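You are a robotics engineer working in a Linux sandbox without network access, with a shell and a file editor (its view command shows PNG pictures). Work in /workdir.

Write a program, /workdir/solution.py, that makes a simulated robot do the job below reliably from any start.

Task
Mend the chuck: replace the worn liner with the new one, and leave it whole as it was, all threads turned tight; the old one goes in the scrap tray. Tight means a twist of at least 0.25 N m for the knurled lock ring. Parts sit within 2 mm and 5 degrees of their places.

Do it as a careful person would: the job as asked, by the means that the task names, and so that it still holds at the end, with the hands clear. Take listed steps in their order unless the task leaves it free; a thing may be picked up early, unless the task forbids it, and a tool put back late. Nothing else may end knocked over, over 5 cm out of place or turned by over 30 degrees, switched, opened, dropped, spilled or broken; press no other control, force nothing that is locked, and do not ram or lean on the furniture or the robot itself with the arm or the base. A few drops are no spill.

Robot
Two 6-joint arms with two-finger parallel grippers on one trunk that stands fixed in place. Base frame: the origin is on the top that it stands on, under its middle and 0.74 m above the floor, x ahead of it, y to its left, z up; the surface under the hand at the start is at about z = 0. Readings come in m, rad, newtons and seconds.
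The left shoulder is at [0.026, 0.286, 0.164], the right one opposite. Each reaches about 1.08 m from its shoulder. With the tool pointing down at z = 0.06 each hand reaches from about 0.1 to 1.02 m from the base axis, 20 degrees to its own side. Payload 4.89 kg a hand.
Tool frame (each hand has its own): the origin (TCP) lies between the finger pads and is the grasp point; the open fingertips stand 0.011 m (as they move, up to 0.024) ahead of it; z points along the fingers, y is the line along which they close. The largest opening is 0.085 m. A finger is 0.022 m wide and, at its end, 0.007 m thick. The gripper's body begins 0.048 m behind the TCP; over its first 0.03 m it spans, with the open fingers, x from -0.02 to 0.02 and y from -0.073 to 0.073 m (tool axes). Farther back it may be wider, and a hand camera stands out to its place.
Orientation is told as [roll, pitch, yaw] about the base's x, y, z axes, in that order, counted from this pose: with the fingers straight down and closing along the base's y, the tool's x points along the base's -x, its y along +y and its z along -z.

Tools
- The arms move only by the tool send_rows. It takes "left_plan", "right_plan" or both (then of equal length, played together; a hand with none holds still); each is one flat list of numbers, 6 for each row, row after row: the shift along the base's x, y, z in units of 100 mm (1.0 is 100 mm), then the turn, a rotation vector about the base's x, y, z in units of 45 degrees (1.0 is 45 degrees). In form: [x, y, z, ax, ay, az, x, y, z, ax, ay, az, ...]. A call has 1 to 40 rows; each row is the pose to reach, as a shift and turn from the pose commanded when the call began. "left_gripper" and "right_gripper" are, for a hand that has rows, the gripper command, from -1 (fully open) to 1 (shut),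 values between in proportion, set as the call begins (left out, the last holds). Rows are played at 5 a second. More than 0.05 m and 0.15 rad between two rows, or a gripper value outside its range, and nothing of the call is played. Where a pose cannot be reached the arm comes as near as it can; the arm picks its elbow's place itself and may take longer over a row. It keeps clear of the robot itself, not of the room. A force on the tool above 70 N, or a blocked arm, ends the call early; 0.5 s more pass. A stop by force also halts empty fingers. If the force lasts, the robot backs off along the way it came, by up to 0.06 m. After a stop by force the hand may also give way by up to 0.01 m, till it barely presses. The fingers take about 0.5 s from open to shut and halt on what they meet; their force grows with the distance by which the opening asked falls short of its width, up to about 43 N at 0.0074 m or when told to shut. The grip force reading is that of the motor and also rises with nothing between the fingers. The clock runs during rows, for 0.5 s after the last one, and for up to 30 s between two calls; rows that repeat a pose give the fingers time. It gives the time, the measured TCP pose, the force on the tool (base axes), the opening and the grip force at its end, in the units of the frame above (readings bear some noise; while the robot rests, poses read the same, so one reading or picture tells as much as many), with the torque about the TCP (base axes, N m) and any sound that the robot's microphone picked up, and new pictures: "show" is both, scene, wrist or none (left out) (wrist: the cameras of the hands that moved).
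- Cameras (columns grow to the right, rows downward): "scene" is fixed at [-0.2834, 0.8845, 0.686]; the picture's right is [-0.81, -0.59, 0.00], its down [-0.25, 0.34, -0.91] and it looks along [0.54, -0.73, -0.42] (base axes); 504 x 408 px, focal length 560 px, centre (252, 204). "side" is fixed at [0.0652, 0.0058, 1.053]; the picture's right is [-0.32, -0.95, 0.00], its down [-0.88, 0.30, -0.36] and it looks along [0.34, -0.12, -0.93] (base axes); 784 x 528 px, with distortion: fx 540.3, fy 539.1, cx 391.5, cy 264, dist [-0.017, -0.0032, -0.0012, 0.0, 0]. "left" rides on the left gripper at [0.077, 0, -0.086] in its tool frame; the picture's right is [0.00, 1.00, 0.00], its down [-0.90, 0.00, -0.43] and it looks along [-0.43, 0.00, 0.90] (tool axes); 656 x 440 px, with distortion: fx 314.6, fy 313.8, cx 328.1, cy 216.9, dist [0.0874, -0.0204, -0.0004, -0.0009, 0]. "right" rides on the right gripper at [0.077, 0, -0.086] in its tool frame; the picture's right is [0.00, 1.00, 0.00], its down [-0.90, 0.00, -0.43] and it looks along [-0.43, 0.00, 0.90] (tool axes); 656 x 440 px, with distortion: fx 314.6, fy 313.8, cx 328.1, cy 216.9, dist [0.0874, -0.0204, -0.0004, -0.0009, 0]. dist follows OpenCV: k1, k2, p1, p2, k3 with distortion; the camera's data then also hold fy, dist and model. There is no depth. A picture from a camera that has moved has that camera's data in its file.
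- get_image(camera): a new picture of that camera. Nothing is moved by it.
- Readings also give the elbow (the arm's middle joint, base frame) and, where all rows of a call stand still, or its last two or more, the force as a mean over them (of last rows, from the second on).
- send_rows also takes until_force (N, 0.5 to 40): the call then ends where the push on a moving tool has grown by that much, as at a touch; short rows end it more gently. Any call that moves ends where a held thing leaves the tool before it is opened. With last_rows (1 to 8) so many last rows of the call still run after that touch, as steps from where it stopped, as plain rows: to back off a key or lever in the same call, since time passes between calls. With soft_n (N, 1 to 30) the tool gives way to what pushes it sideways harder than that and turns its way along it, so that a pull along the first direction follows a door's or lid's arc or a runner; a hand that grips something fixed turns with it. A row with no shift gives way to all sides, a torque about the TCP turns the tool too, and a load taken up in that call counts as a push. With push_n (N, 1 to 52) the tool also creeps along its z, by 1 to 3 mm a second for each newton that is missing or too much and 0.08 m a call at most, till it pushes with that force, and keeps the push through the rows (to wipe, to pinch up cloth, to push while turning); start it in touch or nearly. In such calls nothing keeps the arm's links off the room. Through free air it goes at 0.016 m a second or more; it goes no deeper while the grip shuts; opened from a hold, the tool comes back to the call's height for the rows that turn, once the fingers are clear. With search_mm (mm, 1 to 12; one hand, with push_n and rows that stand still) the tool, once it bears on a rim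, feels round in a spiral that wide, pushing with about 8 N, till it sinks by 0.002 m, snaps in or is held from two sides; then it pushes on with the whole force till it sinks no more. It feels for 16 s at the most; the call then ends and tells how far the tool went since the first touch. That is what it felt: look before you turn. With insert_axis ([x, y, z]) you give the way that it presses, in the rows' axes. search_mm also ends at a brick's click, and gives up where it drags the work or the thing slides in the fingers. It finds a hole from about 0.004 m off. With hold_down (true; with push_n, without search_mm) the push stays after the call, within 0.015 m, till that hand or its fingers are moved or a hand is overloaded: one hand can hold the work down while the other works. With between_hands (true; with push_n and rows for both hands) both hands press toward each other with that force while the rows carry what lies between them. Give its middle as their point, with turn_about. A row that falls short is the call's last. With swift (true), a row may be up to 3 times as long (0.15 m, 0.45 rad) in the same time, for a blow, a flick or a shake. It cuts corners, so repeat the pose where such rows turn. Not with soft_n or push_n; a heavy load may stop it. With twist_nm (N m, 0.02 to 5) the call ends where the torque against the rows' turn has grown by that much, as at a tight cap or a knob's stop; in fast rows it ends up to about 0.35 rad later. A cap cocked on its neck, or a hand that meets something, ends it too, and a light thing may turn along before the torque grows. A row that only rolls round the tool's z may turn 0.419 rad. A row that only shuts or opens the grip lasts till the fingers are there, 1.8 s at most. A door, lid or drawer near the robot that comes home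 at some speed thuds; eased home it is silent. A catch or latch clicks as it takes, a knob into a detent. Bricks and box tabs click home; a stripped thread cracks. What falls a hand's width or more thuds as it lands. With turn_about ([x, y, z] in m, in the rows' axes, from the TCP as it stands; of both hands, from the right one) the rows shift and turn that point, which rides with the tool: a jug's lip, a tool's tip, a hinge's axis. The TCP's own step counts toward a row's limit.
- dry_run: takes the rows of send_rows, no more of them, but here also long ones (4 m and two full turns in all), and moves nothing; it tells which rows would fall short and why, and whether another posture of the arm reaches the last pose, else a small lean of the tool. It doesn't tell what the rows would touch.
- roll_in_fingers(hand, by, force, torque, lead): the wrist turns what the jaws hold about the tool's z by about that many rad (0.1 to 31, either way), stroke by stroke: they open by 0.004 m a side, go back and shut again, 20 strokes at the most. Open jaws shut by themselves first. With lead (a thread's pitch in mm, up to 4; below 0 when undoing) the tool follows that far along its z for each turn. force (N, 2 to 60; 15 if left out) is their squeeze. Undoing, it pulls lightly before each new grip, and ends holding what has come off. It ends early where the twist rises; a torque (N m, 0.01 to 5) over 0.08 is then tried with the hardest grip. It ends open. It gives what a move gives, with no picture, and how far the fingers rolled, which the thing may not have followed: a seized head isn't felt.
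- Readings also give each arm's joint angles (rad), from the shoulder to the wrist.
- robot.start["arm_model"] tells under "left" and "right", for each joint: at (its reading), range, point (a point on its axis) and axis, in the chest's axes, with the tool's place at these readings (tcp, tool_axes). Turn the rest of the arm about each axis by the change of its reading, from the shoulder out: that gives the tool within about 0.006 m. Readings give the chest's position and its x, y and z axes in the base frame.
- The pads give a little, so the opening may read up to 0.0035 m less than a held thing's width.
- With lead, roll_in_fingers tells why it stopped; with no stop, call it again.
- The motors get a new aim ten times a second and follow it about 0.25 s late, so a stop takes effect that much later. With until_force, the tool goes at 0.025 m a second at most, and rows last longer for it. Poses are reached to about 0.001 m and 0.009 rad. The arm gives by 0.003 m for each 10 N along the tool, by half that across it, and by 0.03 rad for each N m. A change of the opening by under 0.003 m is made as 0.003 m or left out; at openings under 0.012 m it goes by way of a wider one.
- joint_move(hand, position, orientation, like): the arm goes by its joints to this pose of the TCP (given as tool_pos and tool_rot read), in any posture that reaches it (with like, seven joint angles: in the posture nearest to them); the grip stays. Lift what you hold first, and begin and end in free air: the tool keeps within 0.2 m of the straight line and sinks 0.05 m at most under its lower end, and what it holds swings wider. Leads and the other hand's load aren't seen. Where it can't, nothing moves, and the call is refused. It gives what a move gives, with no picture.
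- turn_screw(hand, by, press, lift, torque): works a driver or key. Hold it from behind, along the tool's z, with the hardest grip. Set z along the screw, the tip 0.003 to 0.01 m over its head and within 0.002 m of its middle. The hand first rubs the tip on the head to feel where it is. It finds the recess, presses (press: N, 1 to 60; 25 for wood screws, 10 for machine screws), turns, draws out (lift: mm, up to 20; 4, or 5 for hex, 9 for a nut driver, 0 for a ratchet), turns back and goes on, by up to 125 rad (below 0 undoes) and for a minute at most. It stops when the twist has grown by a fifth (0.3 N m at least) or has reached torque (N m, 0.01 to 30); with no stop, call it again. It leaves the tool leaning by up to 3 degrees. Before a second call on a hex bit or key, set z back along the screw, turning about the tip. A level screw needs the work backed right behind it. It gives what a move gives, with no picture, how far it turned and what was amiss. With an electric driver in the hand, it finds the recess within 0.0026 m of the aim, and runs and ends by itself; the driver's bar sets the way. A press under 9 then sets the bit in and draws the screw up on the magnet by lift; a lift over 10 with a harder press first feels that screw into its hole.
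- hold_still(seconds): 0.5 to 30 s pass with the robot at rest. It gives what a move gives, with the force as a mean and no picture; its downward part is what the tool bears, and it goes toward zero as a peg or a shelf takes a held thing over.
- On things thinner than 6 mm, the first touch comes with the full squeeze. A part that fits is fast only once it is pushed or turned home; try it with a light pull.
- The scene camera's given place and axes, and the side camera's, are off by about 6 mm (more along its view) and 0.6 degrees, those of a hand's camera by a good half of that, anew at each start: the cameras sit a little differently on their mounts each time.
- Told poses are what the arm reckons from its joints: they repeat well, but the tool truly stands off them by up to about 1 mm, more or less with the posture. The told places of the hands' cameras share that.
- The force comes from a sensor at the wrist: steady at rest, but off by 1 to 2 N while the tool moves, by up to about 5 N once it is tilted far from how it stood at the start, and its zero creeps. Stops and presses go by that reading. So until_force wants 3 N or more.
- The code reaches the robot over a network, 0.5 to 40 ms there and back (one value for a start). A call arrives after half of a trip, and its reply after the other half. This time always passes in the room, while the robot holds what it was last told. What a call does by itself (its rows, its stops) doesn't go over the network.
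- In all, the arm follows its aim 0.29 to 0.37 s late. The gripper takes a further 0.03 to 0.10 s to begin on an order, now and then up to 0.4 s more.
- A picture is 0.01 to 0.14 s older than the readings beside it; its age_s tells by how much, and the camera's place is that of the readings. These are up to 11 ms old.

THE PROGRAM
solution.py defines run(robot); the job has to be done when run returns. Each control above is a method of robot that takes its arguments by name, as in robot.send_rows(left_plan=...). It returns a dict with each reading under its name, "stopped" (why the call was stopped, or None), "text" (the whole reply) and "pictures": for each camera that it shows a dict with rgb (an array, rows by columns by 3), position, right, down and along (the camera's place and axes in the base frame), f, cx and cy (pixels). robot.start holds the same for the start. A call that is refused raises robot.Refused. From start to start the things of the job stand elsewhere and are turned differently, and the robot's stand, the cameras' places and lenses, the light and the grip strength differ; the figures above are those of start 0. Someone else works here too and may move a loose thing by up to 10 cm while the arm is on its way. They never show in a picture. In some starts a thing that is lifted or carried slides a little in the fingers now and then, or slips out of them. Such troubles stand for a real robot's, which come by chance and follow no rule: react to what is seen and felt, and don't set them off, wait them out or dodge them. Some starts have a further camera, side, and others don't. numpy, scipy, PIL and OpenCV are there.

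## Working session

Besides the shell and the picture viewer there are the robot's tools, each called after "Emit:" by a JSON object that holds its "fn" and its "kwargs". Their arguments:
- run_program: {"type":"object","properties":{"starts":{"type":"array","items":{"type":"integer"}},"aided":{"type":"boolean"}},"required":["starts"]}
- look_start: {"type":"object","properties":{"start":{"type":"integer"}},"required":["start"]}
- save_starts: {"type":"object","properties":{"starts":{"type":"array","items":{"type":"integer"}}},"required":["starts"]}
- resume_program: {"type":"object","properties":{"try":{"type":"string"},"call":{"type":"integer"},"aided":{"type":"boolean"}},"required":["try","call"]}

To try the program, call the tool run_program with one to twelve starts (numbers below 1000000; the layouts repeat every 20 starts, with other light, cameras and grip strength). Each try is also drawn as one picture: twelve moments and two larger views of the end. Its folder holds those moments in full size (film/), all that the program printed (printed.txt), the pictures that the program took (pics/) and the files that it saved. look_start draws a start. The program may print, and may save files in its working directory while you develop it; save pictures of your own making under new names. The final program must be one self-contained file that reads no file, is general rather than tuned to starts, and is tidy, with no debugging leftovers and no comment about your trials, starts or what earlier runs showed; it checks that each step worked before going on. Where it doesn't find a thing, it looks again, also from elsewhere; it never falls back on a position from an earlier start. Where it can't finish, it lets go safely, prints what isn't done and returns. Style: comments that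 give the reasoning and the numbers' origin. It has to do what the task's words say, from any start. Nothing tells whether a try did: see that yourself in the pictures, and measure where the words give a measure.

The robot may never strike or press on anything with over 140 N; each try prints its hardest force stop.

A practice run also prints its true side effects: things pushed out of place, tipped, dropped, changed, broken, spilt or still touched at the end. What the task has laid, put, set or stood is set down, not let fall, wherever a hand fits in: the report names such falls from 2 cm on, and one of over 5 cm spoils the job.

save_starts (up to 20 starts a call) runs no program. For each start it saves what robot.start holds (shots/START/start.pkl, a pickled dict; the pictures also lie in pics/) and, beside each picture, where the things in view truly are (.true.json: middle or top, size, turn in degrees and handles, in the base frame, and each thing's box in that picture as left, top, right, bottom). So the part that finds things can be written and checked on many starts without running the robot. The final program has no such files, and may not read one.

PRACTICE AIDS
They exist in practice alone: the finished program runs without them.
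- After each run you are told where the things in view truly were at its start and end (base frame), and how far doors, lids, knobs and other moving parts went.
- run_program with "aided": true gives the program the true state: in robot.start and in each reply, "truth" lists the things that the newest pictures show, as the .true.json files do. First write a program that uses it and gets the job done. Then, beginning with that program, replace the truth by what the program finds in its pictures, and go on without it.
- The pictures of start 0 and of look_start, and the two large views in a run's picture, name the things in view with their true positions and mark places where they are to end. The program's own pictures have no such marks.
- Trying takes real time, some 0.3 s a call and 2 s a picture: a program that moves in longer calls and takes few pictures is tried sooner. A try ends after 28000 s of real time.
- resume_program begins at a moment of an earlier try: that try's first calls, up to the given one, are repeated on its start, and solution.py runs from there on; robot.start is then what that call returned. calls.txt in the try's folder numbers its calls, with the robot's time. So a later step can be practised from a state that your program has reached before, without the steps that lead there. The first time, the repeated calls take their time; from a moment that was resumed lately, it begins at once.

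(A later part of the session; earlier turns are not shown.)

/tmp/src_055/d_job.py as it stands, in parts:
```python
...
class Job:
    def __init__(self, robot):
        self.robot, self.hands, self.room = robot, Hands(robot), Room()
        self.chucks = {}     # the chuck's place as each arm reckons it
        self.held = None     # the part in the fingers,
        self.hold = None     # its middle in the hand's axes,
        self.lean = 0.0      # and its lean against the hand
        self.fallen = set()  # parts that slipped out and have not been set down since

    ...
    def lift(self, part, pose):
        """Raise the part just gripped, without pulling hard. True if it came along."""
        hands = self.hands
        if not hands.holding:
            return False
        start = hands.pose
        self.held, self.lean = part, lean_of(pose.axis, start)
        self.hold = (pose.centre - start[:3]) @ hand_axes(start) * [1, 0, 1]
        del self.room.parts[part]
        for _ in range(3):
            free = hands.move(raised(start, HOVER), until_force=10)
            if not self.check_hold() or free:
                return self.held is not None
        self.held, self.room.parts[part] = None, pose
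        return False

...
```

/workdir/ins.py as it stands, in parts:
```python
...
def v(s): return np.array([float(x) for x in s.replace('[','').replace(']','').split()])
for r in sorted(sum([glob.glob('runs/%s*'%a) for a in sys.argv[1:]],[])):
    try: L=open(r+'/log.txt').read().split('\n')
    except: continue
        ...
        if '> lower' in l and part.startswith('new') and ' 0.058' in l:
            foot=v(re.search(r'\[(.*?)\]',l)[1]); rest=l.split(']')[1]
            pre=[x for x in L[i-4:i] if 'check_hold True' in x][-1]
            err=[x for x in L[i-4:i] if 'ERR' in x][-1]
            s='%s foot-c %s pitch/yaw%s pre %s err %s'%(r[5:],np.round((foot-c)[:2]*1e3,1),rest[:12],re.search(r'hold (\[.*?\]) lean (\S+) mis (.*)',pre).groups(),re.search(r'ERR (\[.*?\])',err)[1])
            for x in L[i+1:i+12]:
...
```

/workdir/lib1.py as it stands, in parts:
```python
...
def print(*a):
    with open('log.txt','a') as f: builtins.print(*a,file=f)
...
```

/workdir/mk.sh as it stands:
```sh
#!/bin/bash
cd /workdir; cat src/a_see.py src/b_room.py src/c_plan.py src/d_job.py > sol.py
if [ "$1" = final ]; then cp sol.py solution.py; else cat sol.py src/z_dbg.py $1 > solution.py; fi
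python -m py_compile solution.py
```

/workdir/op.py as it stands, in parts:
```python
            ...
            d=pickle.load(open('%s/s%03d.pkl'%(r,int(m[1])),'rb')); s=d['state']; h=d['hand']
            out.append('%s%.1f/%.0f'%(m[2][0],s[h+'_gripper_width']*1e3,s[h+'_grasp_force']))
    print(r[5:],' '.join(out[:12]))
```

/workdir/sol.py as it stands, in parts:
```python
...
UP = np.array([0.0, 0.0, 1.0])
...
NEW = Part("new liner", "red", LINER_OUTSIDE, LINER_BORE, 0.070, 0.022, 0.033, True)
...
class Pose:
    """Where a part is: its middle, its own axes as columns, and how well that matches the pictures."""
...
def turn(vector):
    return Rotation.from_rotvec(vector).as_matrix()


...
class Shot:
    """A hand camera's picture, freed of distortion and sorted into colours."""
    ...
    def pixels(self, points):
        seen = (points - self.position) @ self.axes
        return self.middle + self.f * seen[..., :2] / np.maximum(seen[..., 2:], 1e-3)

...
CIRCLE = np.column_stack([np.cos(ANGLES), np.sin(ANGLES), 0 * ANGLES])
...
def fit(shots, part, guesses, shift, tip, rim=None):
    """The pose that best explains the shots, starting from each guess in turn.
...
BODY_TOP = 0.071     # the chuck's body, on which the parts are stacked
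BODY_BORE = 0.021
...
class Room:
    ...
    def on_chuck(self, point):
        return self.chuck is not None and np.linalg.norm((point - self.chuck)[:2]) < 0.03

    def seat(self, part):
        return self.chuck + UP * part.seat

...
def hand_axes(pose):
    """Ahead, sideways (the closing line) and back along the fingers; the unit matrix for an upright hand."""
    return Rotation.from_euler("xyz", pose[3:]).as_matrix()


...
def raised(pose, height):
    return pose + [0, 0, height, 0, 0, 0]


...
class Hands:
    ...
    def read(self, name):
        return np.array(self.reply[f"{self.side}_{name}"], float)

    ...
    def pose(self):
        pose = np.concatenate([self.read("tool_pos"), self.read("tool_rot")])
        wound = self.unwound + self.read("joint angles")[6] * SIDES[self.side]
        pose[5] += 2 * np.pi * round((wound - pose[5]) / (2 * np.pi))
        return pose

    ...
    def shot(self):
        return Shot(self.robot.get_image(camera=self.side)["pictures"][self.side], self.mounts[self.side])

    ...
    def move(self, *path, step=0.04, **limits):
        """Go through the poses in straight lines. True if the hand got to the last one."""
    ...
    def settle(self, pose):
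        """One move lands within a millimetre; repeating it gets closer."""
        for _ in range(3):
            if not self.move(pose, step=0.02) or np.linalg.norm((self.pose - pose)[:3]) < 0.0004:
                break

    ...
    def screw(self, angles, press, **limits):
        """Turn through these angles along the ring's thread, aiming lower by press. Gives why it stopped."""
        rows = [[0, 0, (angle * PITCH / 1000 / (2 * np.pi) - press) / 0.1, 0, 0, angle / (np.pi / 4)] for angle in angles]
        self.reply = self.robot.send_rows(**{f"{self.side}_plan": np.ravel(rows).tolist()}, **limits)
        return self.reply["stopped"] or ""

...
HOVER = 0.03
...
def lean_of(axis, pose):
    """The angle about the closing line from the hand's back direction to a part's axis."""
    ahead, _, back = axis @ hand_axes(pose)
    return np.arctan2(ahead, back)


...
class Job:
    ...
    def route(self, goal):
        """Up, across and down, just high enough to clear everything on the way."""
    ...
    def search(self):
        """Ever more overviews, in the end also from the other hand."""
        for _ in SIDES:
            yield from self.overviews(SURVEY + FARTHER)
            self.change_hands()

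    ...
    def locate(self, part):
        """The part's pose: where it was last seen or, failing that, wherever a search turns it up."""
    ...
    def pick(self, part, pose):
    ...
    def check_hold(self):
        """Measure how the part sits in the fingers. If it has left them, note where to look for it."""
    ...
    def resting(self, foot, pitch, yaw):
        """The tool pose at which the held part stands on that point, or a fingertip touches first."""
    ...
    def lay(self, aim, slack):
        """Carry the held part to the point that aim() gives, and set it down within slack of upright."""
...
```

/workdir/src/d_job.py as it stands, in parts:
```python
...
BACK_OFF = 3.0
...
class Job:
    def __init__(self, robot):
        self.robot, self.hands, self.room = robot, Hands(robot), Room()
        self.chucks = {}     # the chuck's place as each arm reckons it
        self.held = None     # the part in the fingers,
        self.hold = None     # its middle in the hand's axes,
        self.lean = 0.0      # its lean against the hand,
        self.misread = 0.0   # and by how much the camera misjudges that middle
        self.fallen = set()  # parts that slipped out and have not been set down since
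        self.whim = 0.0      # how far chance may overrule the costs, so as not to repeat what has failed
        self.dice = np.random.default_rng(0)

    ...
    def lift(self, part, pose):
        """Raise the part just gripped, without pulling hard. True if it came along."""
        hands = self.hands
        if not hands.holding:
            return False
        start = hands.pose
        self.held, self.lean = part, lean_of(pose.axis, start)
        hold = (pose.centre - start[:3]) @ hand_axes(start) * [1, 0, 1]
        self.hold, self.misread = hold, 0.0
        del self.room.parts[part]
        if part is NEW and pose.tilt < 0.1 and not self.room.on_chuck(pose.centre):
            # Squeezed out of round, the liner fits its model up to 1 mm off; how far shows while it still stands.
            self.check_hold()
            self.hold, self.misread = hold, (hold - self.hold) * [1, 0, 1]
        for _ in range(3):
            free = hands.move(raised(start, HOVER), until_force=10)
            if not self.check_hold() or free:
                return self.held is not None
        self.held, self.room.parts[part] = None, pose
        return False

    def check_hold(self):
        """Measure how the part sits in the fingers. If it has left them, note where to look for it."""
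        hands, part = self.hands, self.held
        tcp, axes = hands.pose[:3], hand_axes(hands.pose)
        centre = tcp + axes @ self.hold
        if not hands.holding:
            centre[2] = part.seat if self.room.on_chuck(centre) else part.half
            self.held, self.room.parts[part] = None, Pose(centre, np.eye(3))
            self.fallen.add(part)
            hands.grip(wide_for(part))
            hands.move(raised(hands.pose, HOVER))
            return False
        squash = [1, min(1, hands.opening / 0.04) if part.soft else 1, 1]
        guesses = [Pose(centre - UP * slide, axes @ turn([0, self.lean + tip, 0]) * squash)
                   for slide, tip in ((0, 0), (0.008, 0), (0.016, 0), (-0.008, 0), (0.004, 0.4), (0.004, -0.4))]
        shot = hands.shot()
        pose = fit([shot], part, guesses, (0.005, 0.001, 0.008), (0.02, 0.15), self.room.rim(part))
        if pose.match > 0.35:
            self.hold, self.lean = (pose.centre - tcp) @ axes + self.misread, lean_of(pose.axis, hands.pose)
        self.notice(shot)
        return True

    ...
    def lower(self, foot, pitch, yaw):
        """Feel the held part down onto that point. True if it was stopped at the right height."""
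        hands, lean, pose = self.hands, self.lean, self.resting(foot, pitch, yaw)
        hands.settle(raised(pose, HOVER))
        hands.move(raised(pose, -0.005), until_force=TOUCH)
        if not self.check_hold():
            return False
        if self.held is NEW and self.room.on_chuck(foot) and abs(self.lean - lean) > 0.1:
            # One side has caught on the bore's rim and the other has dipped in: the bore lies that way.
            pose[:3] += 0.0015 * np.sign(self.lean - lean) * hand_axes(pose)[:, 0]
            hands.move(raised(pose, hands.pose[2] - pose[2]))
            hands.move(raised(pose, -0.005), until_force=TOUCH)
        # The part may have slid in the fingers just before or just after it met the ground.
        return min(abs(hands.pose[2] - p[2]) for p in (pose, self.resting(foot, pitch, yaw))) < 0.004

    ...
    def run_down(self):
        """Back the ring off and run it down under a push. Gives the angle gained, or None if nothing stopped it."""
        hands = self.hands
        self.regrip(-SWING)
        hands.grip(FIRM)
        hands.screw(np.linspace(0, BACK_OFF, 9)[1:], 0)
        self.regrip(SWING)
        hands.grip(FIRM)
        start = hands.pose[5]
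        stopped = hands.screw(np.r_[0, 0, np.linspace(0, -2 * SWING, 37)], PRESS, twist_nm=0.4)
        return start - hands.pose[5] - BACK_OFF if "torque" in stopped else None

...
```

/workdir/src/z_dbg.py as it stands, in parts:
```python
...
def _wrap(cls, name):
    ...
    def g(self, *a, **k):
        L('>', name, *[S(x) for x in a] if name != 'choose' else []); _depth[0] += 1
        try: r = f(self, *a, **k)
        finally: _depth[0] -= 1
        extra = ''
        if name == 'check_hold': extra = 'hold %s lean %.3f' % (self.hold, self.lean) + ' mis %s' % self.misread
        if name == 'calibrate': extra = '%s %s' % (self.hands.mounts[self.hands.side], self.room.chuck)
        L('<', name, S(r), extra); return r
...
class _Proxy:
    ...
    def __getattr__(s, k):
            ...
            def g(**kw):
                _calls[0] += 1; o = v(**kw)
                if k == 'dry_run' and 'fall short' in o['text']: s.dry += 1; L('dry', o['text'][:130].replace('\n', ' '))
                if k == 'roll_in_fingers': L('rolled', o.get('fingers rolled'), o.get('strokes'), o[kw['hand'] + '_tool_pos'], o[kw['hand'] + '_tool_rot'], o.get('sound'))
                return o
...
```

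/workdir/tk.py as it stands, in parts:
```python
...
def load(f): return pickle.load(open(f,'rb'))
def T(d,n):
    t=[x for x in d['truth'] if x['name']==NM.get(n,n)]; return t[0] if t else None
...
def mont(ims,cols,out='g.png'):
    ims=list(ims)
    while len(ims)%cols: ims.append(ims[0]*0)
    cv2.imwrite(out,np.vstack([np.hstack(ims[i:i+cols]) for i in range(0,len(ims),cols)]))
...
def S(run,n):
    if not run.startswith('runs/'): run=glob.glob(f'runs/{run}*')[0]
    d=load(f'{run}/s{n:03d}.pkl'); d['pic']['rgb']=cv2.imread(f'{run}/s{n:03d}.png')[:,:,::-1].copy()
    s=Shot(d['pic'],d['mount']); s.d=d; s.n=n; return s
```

Emit:
{"fn": "resume_program", "kwargs": {"try": "062_start23", "call": 155, "aided": true}}

```text
start 23: the program ran to its end; ended at 403 s after 105 calls; force stops 0; side effects: ck liner is still touched; picture: runs/063_start23/film.png
truly, at the start (base frame, m): new liner middle [0.461, 0.1, 0.012], turned -45.0 degrees; brass collar middle [0.36, 0.1, 0.079], turned -90.0 degrees; knurled lock ring middle [0.36, 0.1, 0.075], turned -90.0 degrees; worn liner middle [0.36, 0.1, 0.07], turned -90.0 degrees; scrap tray top [0.342, -0.07, 0.004], turned -115.0 degrees; lotion bottle middle [0.67, -0.37, 0.072], turned -110.0 degrees; scrap tray middle [0.342, -0.07, 0.018], turned -115.0 degrees; leaflet middle [0.635, 0.134, 0.133], turned -88.0 degrees; lotion bottle middle [0.71, -0.445, 0.072], turned -96.0 degrees; lotion bottle middle [0.64, -0.5, 0.072], turned -82.0 degrees
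truly, at the end (base frame, m): new liner middle [0.361, 0.098, 0.1], turned -42.0 degrees; brass collar middle [0.36, 0.255, 0.008], turned -90.0 degrees; knurled lock ring middle [0.219, 0.046, 0.015], turned -86.0 degrees; worn liner middle [0.341, -0.069, 0.016], turned -90.0 degrees; scrap tray top [0.342, -0.07, 0.004], turned -115.0 degrees; scrap tray middle [0.342, -0.07, 0.018], turned -115.0 degrees; leaflet middle [0.635, 0.134, 0.133], turned -88.0 degrees; lotion bottle middle [0.64, -0.5, 0.072], turned -82.0 degrees; lotion bottle middle [0.67, -0.37, 0.072], turned -110.0 degrees
liner [0.4617 0.1002 0.0119] 0.9679104865798651
down True [ 0.4619  0.1146  0.0381 -0.002  -0.005  -0.002 ] {'name': 'new liner', 'centre': [0.461, 0.1, 0.012], 'size': [0.04, 0.04, 0.024], 'yaw': -45.0, 'tilt': 0, 'foot_top_z': [0.0, 0.024]}
grip 0.012 0.0115 0.0 [ 0.5  0.2 -0.3] {'name': 'new liner', 'centre': [0.462, 0.1, 0.012], 'size': [0.04, 0.04, 0.024], 'yaw': -44.0, 'tilt': 0, 'foot_top_z': [0.0, 0.024]}
grip 0.008 0.0105 8.6 [ 0.2  0.3 -0.1] {'name': 'new liner', 'centre': [0.462, 0.1, 0.012], 'size': [0.04, 0.04, 0.024], 'yaw': -42.0, 'tilt': 0, 'foot_top_z': [0.0, 0.024]}
grip 0.005 0.0105 16.6 [ 0.2  0.4 -0.1] {'name': 'new liner', 'centre': [0.462, 0.1, 0.012], 'size': [0.04, 0.04, 0.024], 'yaw': -42.0, 'tilt': 0, 'foot_top_z': [0.0, 0.024]}
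lifted [ 0.4619  0.1148  0.0677 -0.009   0.     -0.002 ] 0.0105 17.1 {'name': 'new liner', 'centre': [0.462, 0.1, 0.042], 'size': [0.04, 0.04, 0.024], 'yaw': -42.0, 'tilt': 0, 'foot_top_z': [0.03, 0.054]}
over [ 0.3605  0.1138  0.1191  0.002  -0.002   0.007 ] {'name': 'new liner', 'centre': [0.361, 0.099, 0.093], 'size': [0.04, 0.04, 0.024], 'yaw': -41.0, 'tilt': 1, 'foot_top_z': [0.081, 0.105]}
0 0 pre [-0.2  0. ] z 9.4 [-0.3  0.3] [0.361, 0.099, 0.08] 2 0.0105 15.7
1 0 pre [0.  0.3] z 10.4 [0.6 0. ] [0.363, 0.099, 0.081] 4 0.0105 16.8
2 0 pre [1.  0.6] z 10.0 [-0.4 -0.3] [0.363, 0.099, 0.081] 5 0.0105 16.5
-1 0 pre [ 0.  -0.2] z 7.1 [0.2 0.8] [0.36, 0.1, 0.079] 6 0.0107 16.7
-2 0 pre [0.2 0.3] z 8.2 [0.7 0.5] [0.36, 0.099, 0.08] 5 0.0107 16.6
-3 0 pre [0.9 0.5] z 9.5 [0.4 0.4] [0.359, 0.099, 0.081] 5 0.0107 16.7
0 1 pre [-0.1  0.2] z 7.9 [-0.3 -0.6] [0.361, 0.099, 0.079] 5 0.0107 16.7
0 2 pre [ 0.2 -0.3] z 0.0 [-0.9 -0.1] [0.36, 0.1, 0.072] 5 0.0107 16.3
0 -1 pre [ 0.1 -0.1] z 8.5 [0.1 0.3] [0.361, 0.098, 0.08] 7 0.0107 17.4
0 -2 pre [ 0.4 -0.2] z 8.4 [0.4 0.2] [0.361, 0.097, 0.081] 7 0.0107 16.8
0 0 pre [-0.6 -0.4] z 7.7 [ 0.  -0.3] [0.361, 0.098, 0.08] 8 0.0111 16.9
```

```bash
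cd /workdir && cat > src/x3.py <<'E'

def run(robot):
    j=Job(_Proxy(robot)); h=j.hands; r=j.room; h.side='left'
    h.mounts['left']=np.array([0.0017,-0.0019,0.0062,0.0006,0.0019,0.0007]); r.chuck=c=np.array([0.3607,0.0997,0]); r.bare[:]=True
    j.chucks={'left':c,'right':c}
    home=np.array([0.4617,0.1003,0.0])
    def tr():
        t=[x for x in robot.get_image(camera='left')['truth'] if x['name']=='new liner'][0]; return '%s t%d'%(t['centre'],t['tilt'])
    def fresh():
        r.parts[NEW]=Pose(home+UP*.012,np.eye(3))
        for _ in range(5):
            p=j.locate(NEW); j.pick(NEW,p)
            if j.held and abs(j.lean)<.05 and p.tilt<.1: return
            if j.held: j.lay(lambda:home,0.3)
    h.move(raised(h.pose,.05))
    for dx,dy in [(0,0),(.5,0),(1,0),(1.5,0),(2,0),(2.5,0),(-.5,0),(-1,0),(.7,1),(.7,2),(.7,-1),(.7,-2)]:
        fresh()
        foot=r.seat(NEW)-UP*NEW.half+[dx/1e3,dy/1e3,0]
        h.move(*j.route(raised(j.resting(foot,0,0),HOVER)),step=.025); j.check_hold(); q=j.resting(foot,0,0)
        h.settle(raised(q,HOVER)); pre=h.pose; t0=tr()
        h.move(raised(q,.015),step=.01); pre2=h.pose
        h.move(raised(q,-0.005),until_force=4)
        s='%s %s hold %s mis %s pre %s %s %s z %.1f %s %s'%(dx,dy,np.round(j.hold*1e3,1),np.round(j.misread*1e3,1),np.round((pre-q)[:2]*1e3,1),np.round((pre2-q)[:2]*1e3,1),t0,(h.pose[2]-q[2])*1e3,np.round((h.pose-q)[:2]*1e3,1),tr())
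        j.check_hold(); s+=' fit lean %.2f shot %d'%(j.lean,_n[0]); print(s)
        h.move(raised(h.pose,0.03),step=0.01); j.check_hold()
        for _ in range(3):
            if j.held: j.lay(lambda:home,0.3)
E
./mk.sh src/x3.py
```

```text
(no output)
```

Emit:
{"fn": "resume_program", "kwargs": {"try": "062_start23", "call": 155, "aided": true}}

```text
start 23: the program ran to its end; ended at 809 s after 463 calls; force stops 0; side effects: none; picture: runs/064_start23/film.png
truly, at the start (base frame, m): new liner middle [0.461, 0.1, 0.012], turned -45.0 degrees; brass collar middle [0.36, 0.1, 0.079], turned -90.0 degrees; knurled lock ring middle [0.36, 0.1, 0.075], turned -90.0 degrees; worn liner middle [0.36, 0.1, 0.07], turned -90.0 degrees; scrap tray top [0.342, -0.07, 0.004], turned -115.0 degrees; lotion bottle middle [0.67, -0.37, 0.072], turned -110.0 degrees; scrap tray middle [0.342, -0.07, 0.018], turned -115.0 degrees; leaflet middle [0.635, 0.134, 0.133], turned -88.0 degrees; lotion bottle middle [0.71, -0.445, 0.072], turned -96.0 degrees; lotion bottle middle [0.64, -0.5, 0.072], turned -82.0 degrees
truly, at the end (base frame, m): new liner middle [0.46, 0.1, 0.012], turned -34.0 degrees; brass collar middle [0.36, 0.255, 0.008], turned -90.0 degrees; knurled lock ring middle [0.219, 0.046, 0.015], turned -86.0 degrees; worn liner middle [0.341, -0.069, 0.016], turned -90.0 degrees; scrap tray top [0.342, -0.07, 0.004], turned -115.0 degrees; leaflet middle [0.635, 0.134, 0.133], turned -88.0 degrees; scrap tray middle [0.342, -0.07, 0.018], turned -115.0 degrees; lotion bottle middle [0.64, -0.5, 0.072], turned -82.0 degrees; lotion bottle middle [0.67, -0.37, 0.072], turned -110.0 degrees
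0 0 hold [ -0.1  -0.2 -22.8] mis [ 0.3  0.  -0.3] pre [-0.5  0.7] [0.6 0. ] [0.359, 0.101, 0.103] t1 z -1.1 [-0.3 -0.7] [0.359, 0.099, 0.071] t0 fit lean 0.02 shot 8
0.5 0 hold [ -0.5  -0.1 -22.6] mis [0.  0.  0.1] pre [-0.   0.1] [-0.1  0. ] [0.361, 0.1, 0.102] t0 z -1.2 [-0.  0.] [0.361, 0.1, 0.071] t0 fit lean 0.02 shot 20
1 0 hold [ -0.1  -0.2 -22.4] mis [ 0.4  0.  -0.7] pre [-0.1  0.5] [-0.2 -0.6] [0.36, 0.1, 0.103] t0 z -1.1 [-0.4 -0. ] [0.36, 0.1, 0.072] t0 fit lean 0.01 shot 32
1.5 0 hold [  0.2  -0.2 -22.5] mis [ 0.4  0.  -0.7] pre [ 0.1 -0.2] [ 0.  -0.2] [0.361, 0.1, 0.103] t0 z -1.1 [-0.2  0.1] [0.361, 0.1, 0.072] t0 fit lean 0.01 shot 44
2 0 hold [  0.2  -0.4 -22.6] mis [0.1 0.  0.1] pre [ 0.4 -0. ] [-0.5 -0.4] [0.362, 0.1, 0.102] t0 z 6.8 [-0.1  0.2] [0.361, 0.1, 0.08] t12 fit lean -0.22 shot 56
2.5 0 hold [  0.1  -0.2 -22.9] mis [ 0.3  0.  -0.7] pre [-0.1 -0.3] [-0.1 -0.4] [0.362, 0.1, 0.104] t0 z 6.8 [-0.6 -0.4] [0.361, 0.1, 0.081] t15 fit lean -0.27 shot 68
-0.5 0 hold [ -0.2  -0.1 -22.8] mis [ 0.6  0.  -0.5] pre [ 0.5 -0.1] [-0.4  0. ] [0.36, 0.1, 0.102] t0 z 6.3 [-0.1  0.4] [0.359, 0.1, 0.079] t8 fit lean 0.18 shot 80
-1 0 hold [ -0.5  -0.2 -22.8] mis [ 0.2  0.  -0.5] pre [-0.7  0.3] [ 0.1 -0.3] [0.358, 0.1, 0.102] t0 z 5.7 [0.4 0.4] [0.36, 0.1, 0.079] t13 fit lean 0.24 shot 92
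0.7 1 hold [  0.2  -0.3 -22.5] mis [ 0.4 -0.  -0.5] pre [ 0.2 -0.6] [0.7 0.2] [0.36, 0.101, 0.103] t0 z 5.4 [-0.2  0.3] [0.361, 0.102, 0.079] t10 fit lean 0.20 shot 104
0.7 2 hold [  0.4  -0.1 -22.5] mis [ 0.9 -0.  -1. ] pre [0.3 0.3] [-0.6 -0.4] [0.361, 0.102, 0.103] t0 z -0.6 [ 0.1 -0. ] [0.36, 0.102, 0.073] t0 fit lean 0.01 shot 116
0.7 -1 hold [  0.3  -0.3 -22.8] mis [ 1.   0.  -1.7] pre [0.6 0.7] [-0.4 -0. ] [0.36, 0.1, 0.103] t0 z 4.4 [-0.  -0.1] [0.361, 0.099, 0.078] t14 fit lean 0.21 shot 128
0.7 -2 hold [  0.4  -0.3 -22.3] mis [ 0.9  0.  -1. ] pre [ 0.5 -0. ] [-0.5  0.8] [0.361, 0.098, 0.103] t0 z 6.0 [ 0.3 -0.4] [0.36, 0.098, 0.08] t8 fit lean -0.05 shot 140
```

```bash
cd /workdir && export OMP_NUM_THREADS=1 && cat > ck.py <<'E'
import sys,re; sys.path.insert(0,'/workdir')
from tk import *
import sol
from sol import *
def SS(run,n):
    run=glob.glob(f'runs/{run}*')[0]
    d=load(f'{run}/s{n:03d}.pkl'); d['pic']['rgb']=cv2.imread(f'{run}/s{n:03d}.png')[:,:,::-1].copy()
    s=sol.Shot(d['pic'],d['mount']); s.d=d; s.n=n; return s
def cases(prefixes):
    def v(s): return np.array([float(x) for x in s.replace('[','').replace(']','').split()])
    for r in sorted(sum([glob.glob('runs/%s*'%a) for a in prefixes],[])):
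        L=open(r+'/log.txt').read().split('\n'); pre=None; chuck=None
        for i,l in enumerate(L):
            if '> lower' in l and ' 0.058' in l: chuck=v(re.search(r'\[(.*?)\]',l)[1])*[1,1,0]
            if '< lower' in l: chuck=None
            m=re.search(r'fit \[shot(\d+)\] new liner.*true tilt (\d+)',l)
            if m and pre and int(m[2])>5 and (chuck is not None or r[5:8]=='064') and any('move' in x and 'False' in x for x in L[i-2:i]):
                yield r[5:],int(m[1]),pre,chuck if chuck is not None else np.array([0.3607,0.0997,0])
            m=re.search(r'check_hold True hold (\[.*?\]) lean (\S+)',l)
            if m: pre=(v(m[1]),float(m[2]))
if __name__=='__main__':
  ims=[]
  for r,n,(hold,lean),chuck in cases(['055','061','062','064']):
    s=SS(r,n); st=s.d['state']; h=s.d['hand']; pose=np.r_[st[h+'_tool_pos'],st[h+'_tool_rot']]; ax=hand_axes(pose); op=st[h+'_gripper_width']
    t=T(s.d,'new'); rim=chuck+CIRCLE*BODY_BORE+UP*BODY_TOP
    out=[]
    for tip in (-.25,.25):
        A=ax@turn([0,lean+tip,0]); piv=pose[:3]+ax@hold+0.006*(ax@turn([0,lean,0]))[:,2]
        g=sol.Pose(piv-0.006*A[:,2],A*[1,op/.04,1])
        p=sol.fit([s],sol.NEW,[g],(0.0003,0.0005,0.001),(0.02,0.1),rim)
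        out.append('%+.2f m%.2f l%.2f c%.2f d%s'%(lean_of(p.axis,pose),p.match,p.on_line,p.cover,np.round((p.centre-t['centre'])*1e3,1)))
    print(r,n,'tilt',t['tilt'],'pre %.2f'%lean,' | '.join(out))
    u=s.pixels(np.array(t['centre'])); x0=int(np.clip(u[0]-75,0,656-150)); y0=int(np.clip(u[1]-75,0,440-150))
    im=cv2.resize(s.rgb[y0:y0+150,x0:x0+150,::-1],None,fx=2,fy=2,interpolation=cv2.INTER_CUBIC); cv2.putText(im,r[2]+r[9:]+' %d'%n,(3,15),0,.55,(255,255,255),1); ims.append(im)
  mont(ims,6)
E
./mk.sh; python ck.py
```

```text
061_start29 162 tilt 12 pre -0.01 -0.16 m0.38 l0.38 c0.94 d[ 0.9  0.6 -2.9] | +0.17 m0.53 l0.53 c0.95 d[-1.2  0.9  0.2]
062_start20 52 tilt 13 pre -0.01 +0.21 m0.50 l0.50 c0.98 d[ 1.8  0.4 -1.8] | +0.19 m0.56 l0.56 c0.96 d[-0.7  0.6  0.4]
062_start23 52 tilt 14 pre -0.01 -0.01 m0.31 l0.31 c0.96 d[ 2.1 -0.9 -4. ] | +0.18 m0.50 l0.50 c0.96 d[-0.2 -0.5 -0.8]
062_start25 61 tilt 8 pre -0.01 +0.14 m0.52 l0.52 c0.97 d[ 1.7 -0.3 -1.6] | +0.10 m0.60 l0.60 c0.97 d[-1.2 -0.1  0.7]
062_start25 65 tilt 11 pre 0.12 +0.10 m0.34 l0.34 c0.96 d[ 2.9 -0.3 -3.3] | +0.20 m0.55 l0.55 c0.97 d[-0.4  0.2 -0.9]
062_start25 73 tilt 8 pre -0.08 -0.25 m0.65 l0.65 c0.95 d[ 0.8  0.2 -1.3] | -0.21 m0.66 l0.66 c0.93 d[-1.5  0.3  1.5]
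062_start27 57 tilt 15 pre -0.01 +0.25 m0.55 l0.55 c0.98 d[ 1.3 -0.1 -0.7] | +0.27 m0.58 l0.58 c0.97 d[-0.3 -0.   1.1]
062_start30 52 tilt 10 pre -0.02 +0.15 m0.59 l0.59 c0.98 d[ 2.8  0.  -2.3] | +0.17 m0.73 l0.73 c0.96 d[0.6 0.1 0.3]
062_start33 66 tilt 15 pre -0.02 -0.24 m0.49 l0.49 c0.95 d[ 1.1  1.4 -3.9] | +0.25 m0.76 l0.76 c0.96 d[-0.2  1.7 -0.2]
062_start33 74 tilt 10 pre -0.01 +0.16 m0.64 l0.64 c0.97 d[ 2.2  1.7 -3.3] | +0.17 m0.75 l0.75 c0.96 d[ 0.   1.7 -0.8]
062_start34 52 tilt 15 pre -0.01 -0.18 m0.32 l0.32 c0.94 d[ 1.4 -0.2 -4. ] | +0.18 m0.47 l0.47 c0.95 d[-0.5  0.1 -0.8]
062_start34 60 tilt 14 pre 0.02 +0.13 m0.47 l0.47 c0.97 d[ 1.   0.9 -1.9] | +0.21 m0.63 l0.63 c0.94 d[-1.4  0.8  0.6]
062_start39 52 tilt 11 pre -0.01 +0.19 m0.60 l0.60 c0.98 d[ 0.5 -1.1 -2.5] | +0.21 m0.59 l0.59 c0.97 d[-1.9 -0.9  0.1]
064_start23 56 tilt 12 pre -0.01 -0.24 m0.53 l0.53 c0.97 d[ 2.6  0.3 -3.2] | -0.22 m0.64 l0.64 c0.91 d[ 0.3  0.3 -0.5]
064_start23 68 tilt 15 pre -0.01 -0.27 m0.58 l0.58 c0.96 d[ 2.7 -0.6 -3.4] | -0.27 m0.63 l0.63 c0.91 d[ 0.5 -0.6 -1.2]
064_start23 80 tilt 8 pre -0.01 +0.13 m0.61 l0.61 c0.98 d[ 2.4  0.1 -2.1] | +0.16 m0.70 l0.70 c0.96 d[0.1 0.2 0.3]
064_start23 92 tilt 13 pre -0.01 +0.22 m0.81 l0.81 c0.97 d[ 1.4  0.1 -0.6] | +0.25 m0.77 l0.77 c0.95 d[-0.3  0.2  1.2]
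064_start23 104 tilt 10 pre -0.00 +0.16 m0.63 l0.63 c0.98 d[ 1.5 -0.  -1.9] | +0.20 m0.73 l0.73 c0.96 d[-0.6  0.2  0.3]
064_start23 128 tilt 14 pre -0.01 +0.07 m0.40 l0.40 c0.97 d[ 1.9 -0.5 -3.3] | +0.24 m0.73 l0.73 c0.96 d[-0.6 -0.1  0.2]
064_start23 140 tilt 8 pre -0.01 -0.17 m0.50 l0.50 c0.96 d[ 2.9 -0.3 -3.6] | -0.14 m0.65 l0.65 c0.95 d[ 0.3 -0.3 -1. ]
```

View /workdir/g.png

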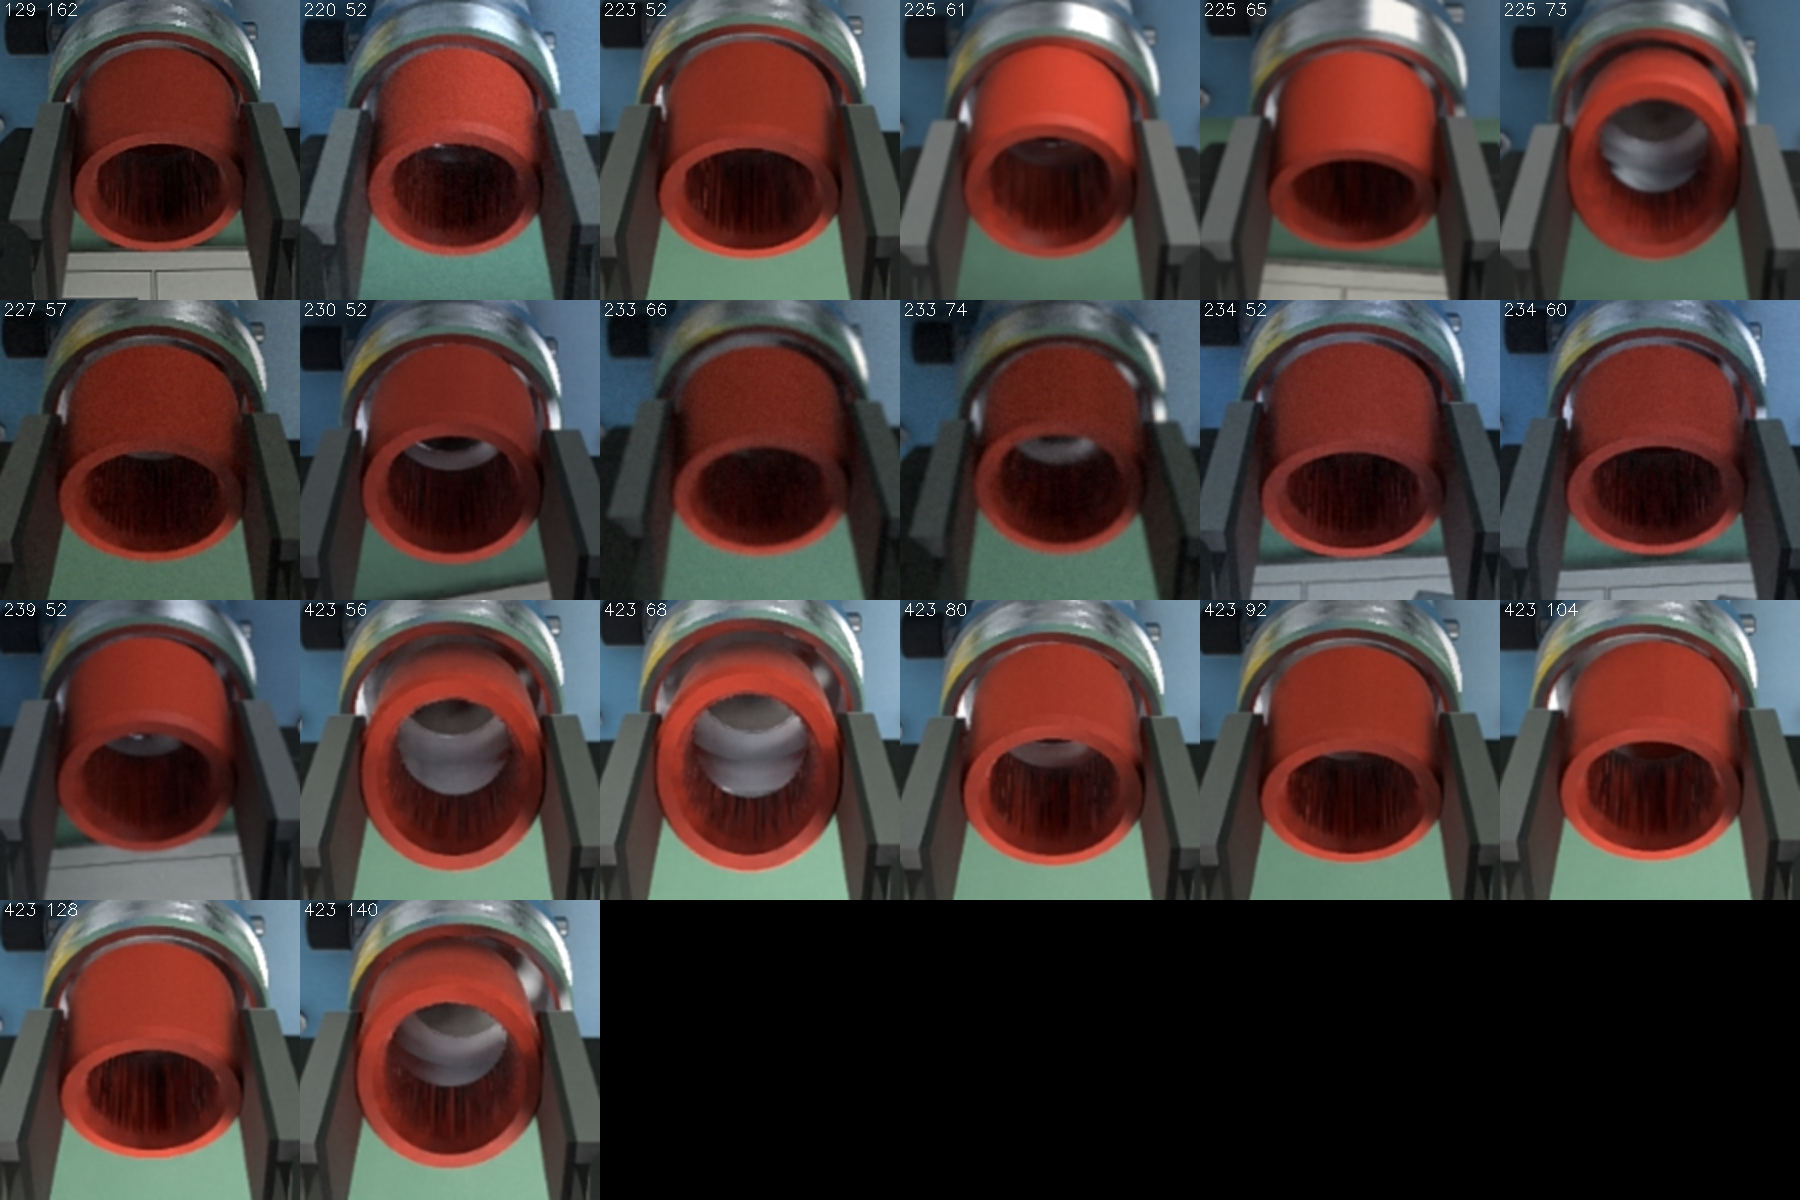

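```bash
cd /workdir && export OMP_NUM_THREADS=1 && cat > ck2.py <<'E'
from ck import *
import time
for spread in ((0.0003,0.0005,0.001),(0.0005,0.0005,0.002),(0.0005,0.001,0.008)):
  print(spread); o=[]
  for r,n,(hold,lean),chuck in cases(['055','061','062','064']):
    s=SS(r,n); st=s.d['state']; h=s.d['hand']; pose=np.r_[st[h+'_tool_pos'],st[h+'_tool_rot']]; ax=hand_axes(pose); op=st[h+'_gripper_width']
    t=T(s.d,'new'); rim=chuck+CIRCLE*BODY_BORE+UP*BODY_TOP; centre=pose[:3]+ax@hold
    gs=[sol.Pose(centre-UP*slide, ax@turn([0,lean+tip,0])*[1,op/.04,1]) for slide, tip in ((0, 0), (0.008, 0), (0.016, 0), (-0.008, 0), (0.0, 0.3), (0.0, -0.3))]
    p=sol.fit([s],sol.NEW,gs,spread,(0.02,0.15),rim)
    print('  ',r,n,'tilt %.2f'%np.radians(t['tilt']),'%+.2f m%.2f d%s'%(lean_of(p.axis,pose),p.match,np.round((p.centre-t['centre'])*1e3,1)))
E
python ck2.py
```

```text
(0.0003, 0.0005, 0.001)
   061_start29 162 tilt 0.21 +0.20 m0.52 d[ 0.1  0.8 -0.8]
   062_start20 52 tilt 0.23 +0.21 m0.55 d[ 0.4  0.5 -0.4]
   062_start23 52 tilt 0.24 +0.17 m0.47 d[ 0.7 -0.5 -1.7]
   062_start25 61 tilt 0.14 +0.12 m0.57 d[ 0.  -0.2 -0.3]
   062_start25 65 tilt 0.19 +0.17 m0.47 d[ 1.  -0.  -2.2]
   062_start25 73 tilt 0.14 -0.24 m0.70 d[-0.5  0.3  0.2]
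   062_start27 57 tilt 0.26 +0.26 m0.60 d[0.5 0.  0.2]
   062_start30 52 tilt 0.17 +0.16 m0.70 d[ 1.5  0.1 -0.8]
   062_start33 66 tilt 0.26 +0.22 m0.74 d[ 0.3  1.7 -1. ]
   062_start33 74 tilt 0.17 +0.17 m0.73 d[ 0.9  1.7 -1.9]
   062_start34 52 tilt 0.26 +0.31 m0.52 d[-0.2  0.   0.5]
   062_start34 60 tilt 0.24 +0.20 m0.63 d[-0.4  0.8 -0.3]
   062_start39 52 tilt 0.19 +0.20 m0.63 d[-0.8 -1.  -1. ]
   064_start23 56 tilt 0.21 -0.23 m0.61 d[ 1.2  0.3 -1.8]
   064_start23 68 tilt 0.26 -0.29 m0.61 d[ 1.5 -0.6 -2.5]
   064_start23 80 tilt 0.14 +0.14 m0.70 d[ 1.1  0.2 -0.7]
   064_start23 92 tilt 0.23 +0.24 m0.82 d[0.4 0.1 0.4]
   064_start23 104 tilt 0.17 +0.18 m0.72 d[ 0.3  0.1 -0.7]
   064_start23 128 tilt 0.24 +0.23 m0.66 d[ 0.4 -0.1 -0.8]
   064_start23 140 tilt 0.14 -0.15 m0.61 d[ 1.3 -0.4 -2.1]
(0.0005, 0.0005, 0.002)
   061_start29 162 tilt 0.21 +0.15 m0.51 d[-0.6  0.9 -0.4]
   062_start20 52 tilt 0.23 +0.20 m0.54 d[ 0.2  0.5 -0.3]
   062_start23 52 tilt 0.24 +0.18 m0.49 d[ 0.5 -0.5 -1.5]
   062_start25 61 tilt 0.14 +0.11 m0.58 d[-0.1 -0.2 -0.2]
   062_start25 65 tilt 0.19 +0.11 m0.50 d[ 0.6  0.  -2.4]
   062_start25 73 tilt 0.14 -0.24 m0.70 d[-0.5  0.3  0.3]
   062_start27 57 tilt 0.26 +0.26 m0.60 d[0.4 0.  0.3]
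   062_start30 52 tilt 0.17 +0.17 m0.71 d[ 1.3  0.1 -0.5]
   062_start33 66 tilt 0.26 +0.24 m0.78 d[ 0.3  1.7 -0.7]
   062_start33 74 tilt 0.17 +0.17 m0.73 d[ 0.8  1.7 -1.6]
   062_start34 52 tilt 0.26 +0.26 m0.51 d[ 0.8  0.  -1.2]
   062_start34 60 tilt 0.24 +0.20 m0.63 d[-0.5  0.8 -0.2]
   062_start39 52 tilt 0.19 +0.20 m0.63 d[-0.7 -1.  -1.1]
   064_start23 56 tilt 0.21 -0.23 m0.63 d[ 0.8  0.3 -1.1]
   064_start23 68 tilt 0.26 -0.28 m0.62 d[ 1.1 -0.6 -1.8]
   064_start23 80 tilt 0.14 +0.14 m0.70 d[ 0.8  0.1 -0.5]
   064_start23 92 tilt 0.23 +0.24 m0.83 d[0.6 0.1 0.4]
   064_start23 104 tilt 0.17 +0.19 m0.73 d[ 0.2  0.1 -0.5]
   064_start23 128 tilt 0.24 +0.28 m0.73 d[-0.3 -0.1  0.4]
   064_start23 140 tilt 0.14 -0.15 m0.63 d[ 0.9 -0.3 -1.7]
(0.0005, 0.001, 0.008)
   061_start29 162 tilt 0.21 +0.17 m0.53 d[-0.7  0.9 -0.1]
   062_start20 52 tilt 0.23 +0.14 m0.60 d[-2.   0.7  1.3]
   062_start23 52 tilt 0.24 +0.19 m0.49 d[ 0.4 -0.5 -1.3]
   062_start25 61 tilt 0.14 +0.11 m0.58 d[-0.2 -0.1 -0.2]
   062_start25 65 tilt 0.19 +0.10 m0.50 d[ 0.6  0.1 -2.6]
   062_start25 73 tilt 0.14 -0.24 m0.70 d[-0.5  0.3  0.3]
   062_start27 57 tilt 0.26 +0.27 m0.60 d[0.4 0.  0.4]
   062_start30 52 tilt 0.17 +0.17 m0.71 d[ 1.2  0.1 -0.5]
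   062_start33 66 tilt 0.26 +0.26 m0.78 d[ 0.1  1.7 -0.4]
   062_start33 74 tilt 0.17 +0.17 m0.74 d[ 0.7  1.6 -1.6]
   062_start34 52 tilt 0.26 +0.27 m0.52 d[ 0.8 -0.  -1. ]
   062_start34 60 tilt 0.24 +0.20 m0.63 d[-0.5  0.8 -0.1]
   062_start39 52 tilt 0.19 +0.20 m0.63 d[-0.7 -1.  -1.1]
   064_start23 56 tilt 0.21 -0.23 m0.63 d[ 0.8  0.3 -1.1]
   064_start23 68 tilt 0.26 -0.28 m0.62 d[ 1.  -0.6 -1.7]
   064_start23 80 tilt 0.14 +0.15 m0.70 d[ 0.8  0.1 -0.4]
   064_start23 92 tilt 0.23 +0.24 m0.83 d[0.5 0.1 0.5]
   064_start23 104 tilt 0.17 +0.19 m0.73 d[ 0.1  0.1 -0.4]
   064_start23 128 tilt 0.24 +0.25 m0.71 d[-0.1 -0.1 -0.1]
   064_start23 140 tilt 0.14 -0.15 m0.63 d[ 0.9 -0.3 -1.7]
```

```bash
cd /workdir && export OMP_NUM_THREADS=1 && python - <<'E'
import re
p='src/d_job.py'; s=open(p).read()
def rep(a,b):
    global s
    assert s.count(a)==1,(a,s.count(a)); s=s.replace(a,b)
rep("""        self.lean = 0.0      # its lean against the hand,
        self.misread = 0.0   # and by how much the camera misjudges that middle
""","""        self.lean = 0.0      # and its lean against the hand
""")
rep("""        hold = (pose.centre - start[:3]) @ hand_axes(start) * [1, 0, 1]
        self.hold, self.misread = hold, 0.0
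        del self.room.parts[part]
        if part is NEW and pose.tilt < 0.1 and not self.room.on_chuck(pose.centre):
            # Squeezed out of round, the liner fits its model up to 1 mm off; how far shows while it still stands.
            self.check_hold()
            self.hold, self.misread = hold, (hold - self.hold) * [1, 0, 1]
""","""        self.hold = (pose.centre - start[:3]) @ hand_axes(start) * [1, 0, 1]
        del self.room.parts[part]
""")
rep("def check_hold(self):","def check_hold(self, play=0.005):")
rep("(0.004, 0.4), (0.004, -0.4))]","(0.002, 0.35), (0.002, -0.35))]")
rep("(0.005, 0.001, 0.008)","(play, 0.001, 0.008)")
rep("@ axes + self.misread,","@ axes,")
rep("""        if not self.check_hold():
            return False
        if self.held is NEW""","""        if not self.check_hold(play=0.0005):
            return False
        if self.held is NEW""")
rep('''        hands.screw(np.linspace(0, BACK_OFF, 9)[1:], 0)
''','''        hands.screw(np.linspace(0, BACK_OFF, 9)[1:], 0)
        stuck = abs(hands.read("torque")[2]) > 0.15
''')
rep('''        return start - hands.pose[5] - BACK_OFF if "torque" in stopped else None''',
'''        gain = start - hands.pose[5] - BACK_OFF
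        return "torque" in stopped and gain < 0.7 and (gain > -0.4 or stuck)''')
rep('''"""Back the ring off and run it down under a push. Gives the angle gained, or None if nothing stopped it."""''','''"""Back the ring off and run it down under a push. True if it stops where it stood before."""''')
rep('''            for _ in range(3):
                gain = self.run_down()
                if gain is not None and gain < 0.7:
                    break
''','''            for _ in range(4):
                if self.run_down():
                    break
''')
open(p,'w').write(s)
p='src/z_dbg.py'; s=open(p).read()
rep(" + ' mis %s' % self.misread","")
open(p,'w').write(s)
E
sed -i 's/ mis (\.\*)/()/' ins.py
sed -i 's/(0.0, 0.3), (0.0, -0.3)/(0.002, 0.35), (0.002, -0.35)/; s/for spread in .*/for spread in ((0.0005,0.001,0.008),):/' ck2.py; ./mk.sh; python ck2.py
```

```text
(0.0005, 0.001, 0.008)
   061_start29 162 tilt 0.21 +0.17 m0.53 d[-0.7  0.9 -0.1]
   062_start20 52 tilt 0.23 +0.12 m0.67 d[-2.9  0.8  2.1]
   062_start23 52 tilt 0.24 +0.19 m0.49 d[ 0.4 -0.5 -1.3]
   062_start25 61 tilt 0.14 +0.05 m0.65 d[-2.3  0.   1.3]
   062_start25 65 tilt 0.19 +0.11 m0.55 d[-0.5  0.4 -1.2]
   062_start25 73 tilt 0.14 -0.24 m0.70 d[-0.5  0.3  0.3]
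   062_start27 57 tilt 0.26 +0.27 m0.60 d[0.4 0.  0.4]
   062_start30 52 tilt 0.17 +0.17 m0.71 d[ 1.2  0.1 -0.5]
   062_start33 66 tilt 0.26 +0.26 m0.78 d[ 0.1  1.7 -0.4]
   062_start33 74 tilt 0.17 +0.17 m0.74 d[ 0.7  1.6 -1.6]
   062_start34 52 tilt 0.26 -0.48 m0.51 d[-4.2 -0.   2. ]
   062_start34 60 tilt 0.24 +0.20 m0.63 d[-0.5  0.8 -0.1]
   062_start39 52 tilt 0.19 +0.20 m0.63 d[-0.7 -1.  -1.1]
   064_start23 56 tilt 0.21 -0.23 m0.63 d[ 0.8  0.3 -1.1]
   064_start23 68 tilt 0.26 -0.28 m0.62 d[ 1.  -0.6 -1.7]
   064_start23 80 tilt 0.14 +0.15 m0.70 d[ 0.8  0.1 -0.4]
   064_start23 92 tilt 0.23 +0.24 m0.83 d[0.5 0.1 0.5]
   064_start23 104 tilt 0.17 +0.19 m0.73 d[ 0.1  0.1 -0.4]
   064_start23 128 tilt 0.24 +0.25 m0.71 d[-0.1 -0.1 -0.1]
   064_start23 140 tilt 0.14 -0.15 m0.63 d[ 0.9 -0.3 -1.7]
```

```bash
cd /workdir && export OMP_NUM_THREADS=1 && python - <<'E'
p='src/d_job.py'; s=open(p).read()
def rep(a,b):
    global s
    assert s.count(a)==1,(a,s.count(a)); s=s.replace(a,b)
rep("def check_hold(self, play=0.005):","def check_hold(self, play=(0.005, 0.001, 0.008)):")
rep("(0.002, 0.35), (0.002, -0.35))]","(0.001, 0.3), (0.001, -0.3))]")
rep("(play, 0.001, 0.008)","play")
rep("play=0.0005","play=(0.0005, 0.0005, 0.002)")
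open(p,'w').write(s)
E
sed -i 's/(0.002, 0.35), (0.002, -0.35)/(0.001, 0.3), (0.001, -0.3)/; s/for spread in .*/for spread in ((0.0005,0.0005,0.002),):/' ck2.py; ./mk.sh; python ck2.py
```

```text
(0.0005, 0.0005, 0.002)
   061_start29 162 tilt 0.21 +0.15 m0.51 d[-0.6  0.9 -0.4]
   062_start20 52 tilt 0.23 +0.13 m0.57 d[-1.7  0.7  0.9]
   062_start23 52 tilt 0.24 +0.18 m0.49 d[ 0.5 -0.5 -1.5]
   062_start25 61 tilt 0.14 +0.11 m0.58 d[-0.1 -0.2 -0.2]
   062_start25 65 tilt 0.19 +0.11 m0.50 d[ 0.6  0.  -2.4]
   062_start25 73 tilt 0.14 -0.24 m0.70 d[-0.5  0.3  0.3]
   062_start27 57 tilt 0.26 +0.26 m0.60 d[0.4 0.  0.3]
   062_start30 52 tilt 0.17 +0.17 m0.71 d[ 1.3  0.1 -0.5]
   062_start33 66 tilt 0.26 +0.24 m0.78 d[ 0.3  1.7 -0.7]
   062_start33 74 tilt 0.17 +0.17 m0.73 d[ 0.8  1.7 -1.6]
   062_start34 52 tilt 0.26 +0.25 m0.51 d[ 1.  -0.  -1.4]
   062_start34 60 tilt 0.24 +0.20 m0.63 d[-0.5  0.8 -0.2]
   062_start39 52 tilt 0.19 +0.20 m0.63 d[-0.7 -1.  -1.1]
   064_start23 56 tilt 0.21 -0.23 m0.63 d[ 0.8  0.3 -1.1]
   064_start23 68 tilt 0.26 -0.28 m0.62 d[ 1.1 -0.6 -1.8]
   064_start23 80 tilt 0.14 +0.14 m0.70 d[ 0.8  0.1 -0.5]
   064_start23 92 tilt 0.23 +0.24 m0.83 d[0.6 0.1 0.4]
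   064_start23 104 tilt 0.17 +0.19 m0.73 d[ 0.2  0.1 -0.5]
   064_start23 128 tilt 0.24 +0.28 m0.73 d[-0.3 -0.1  0.4]
   064_start23 140 tilt 0.14 -0.15 m0.63 d[ 0.9 -0.3 -1.7]
```

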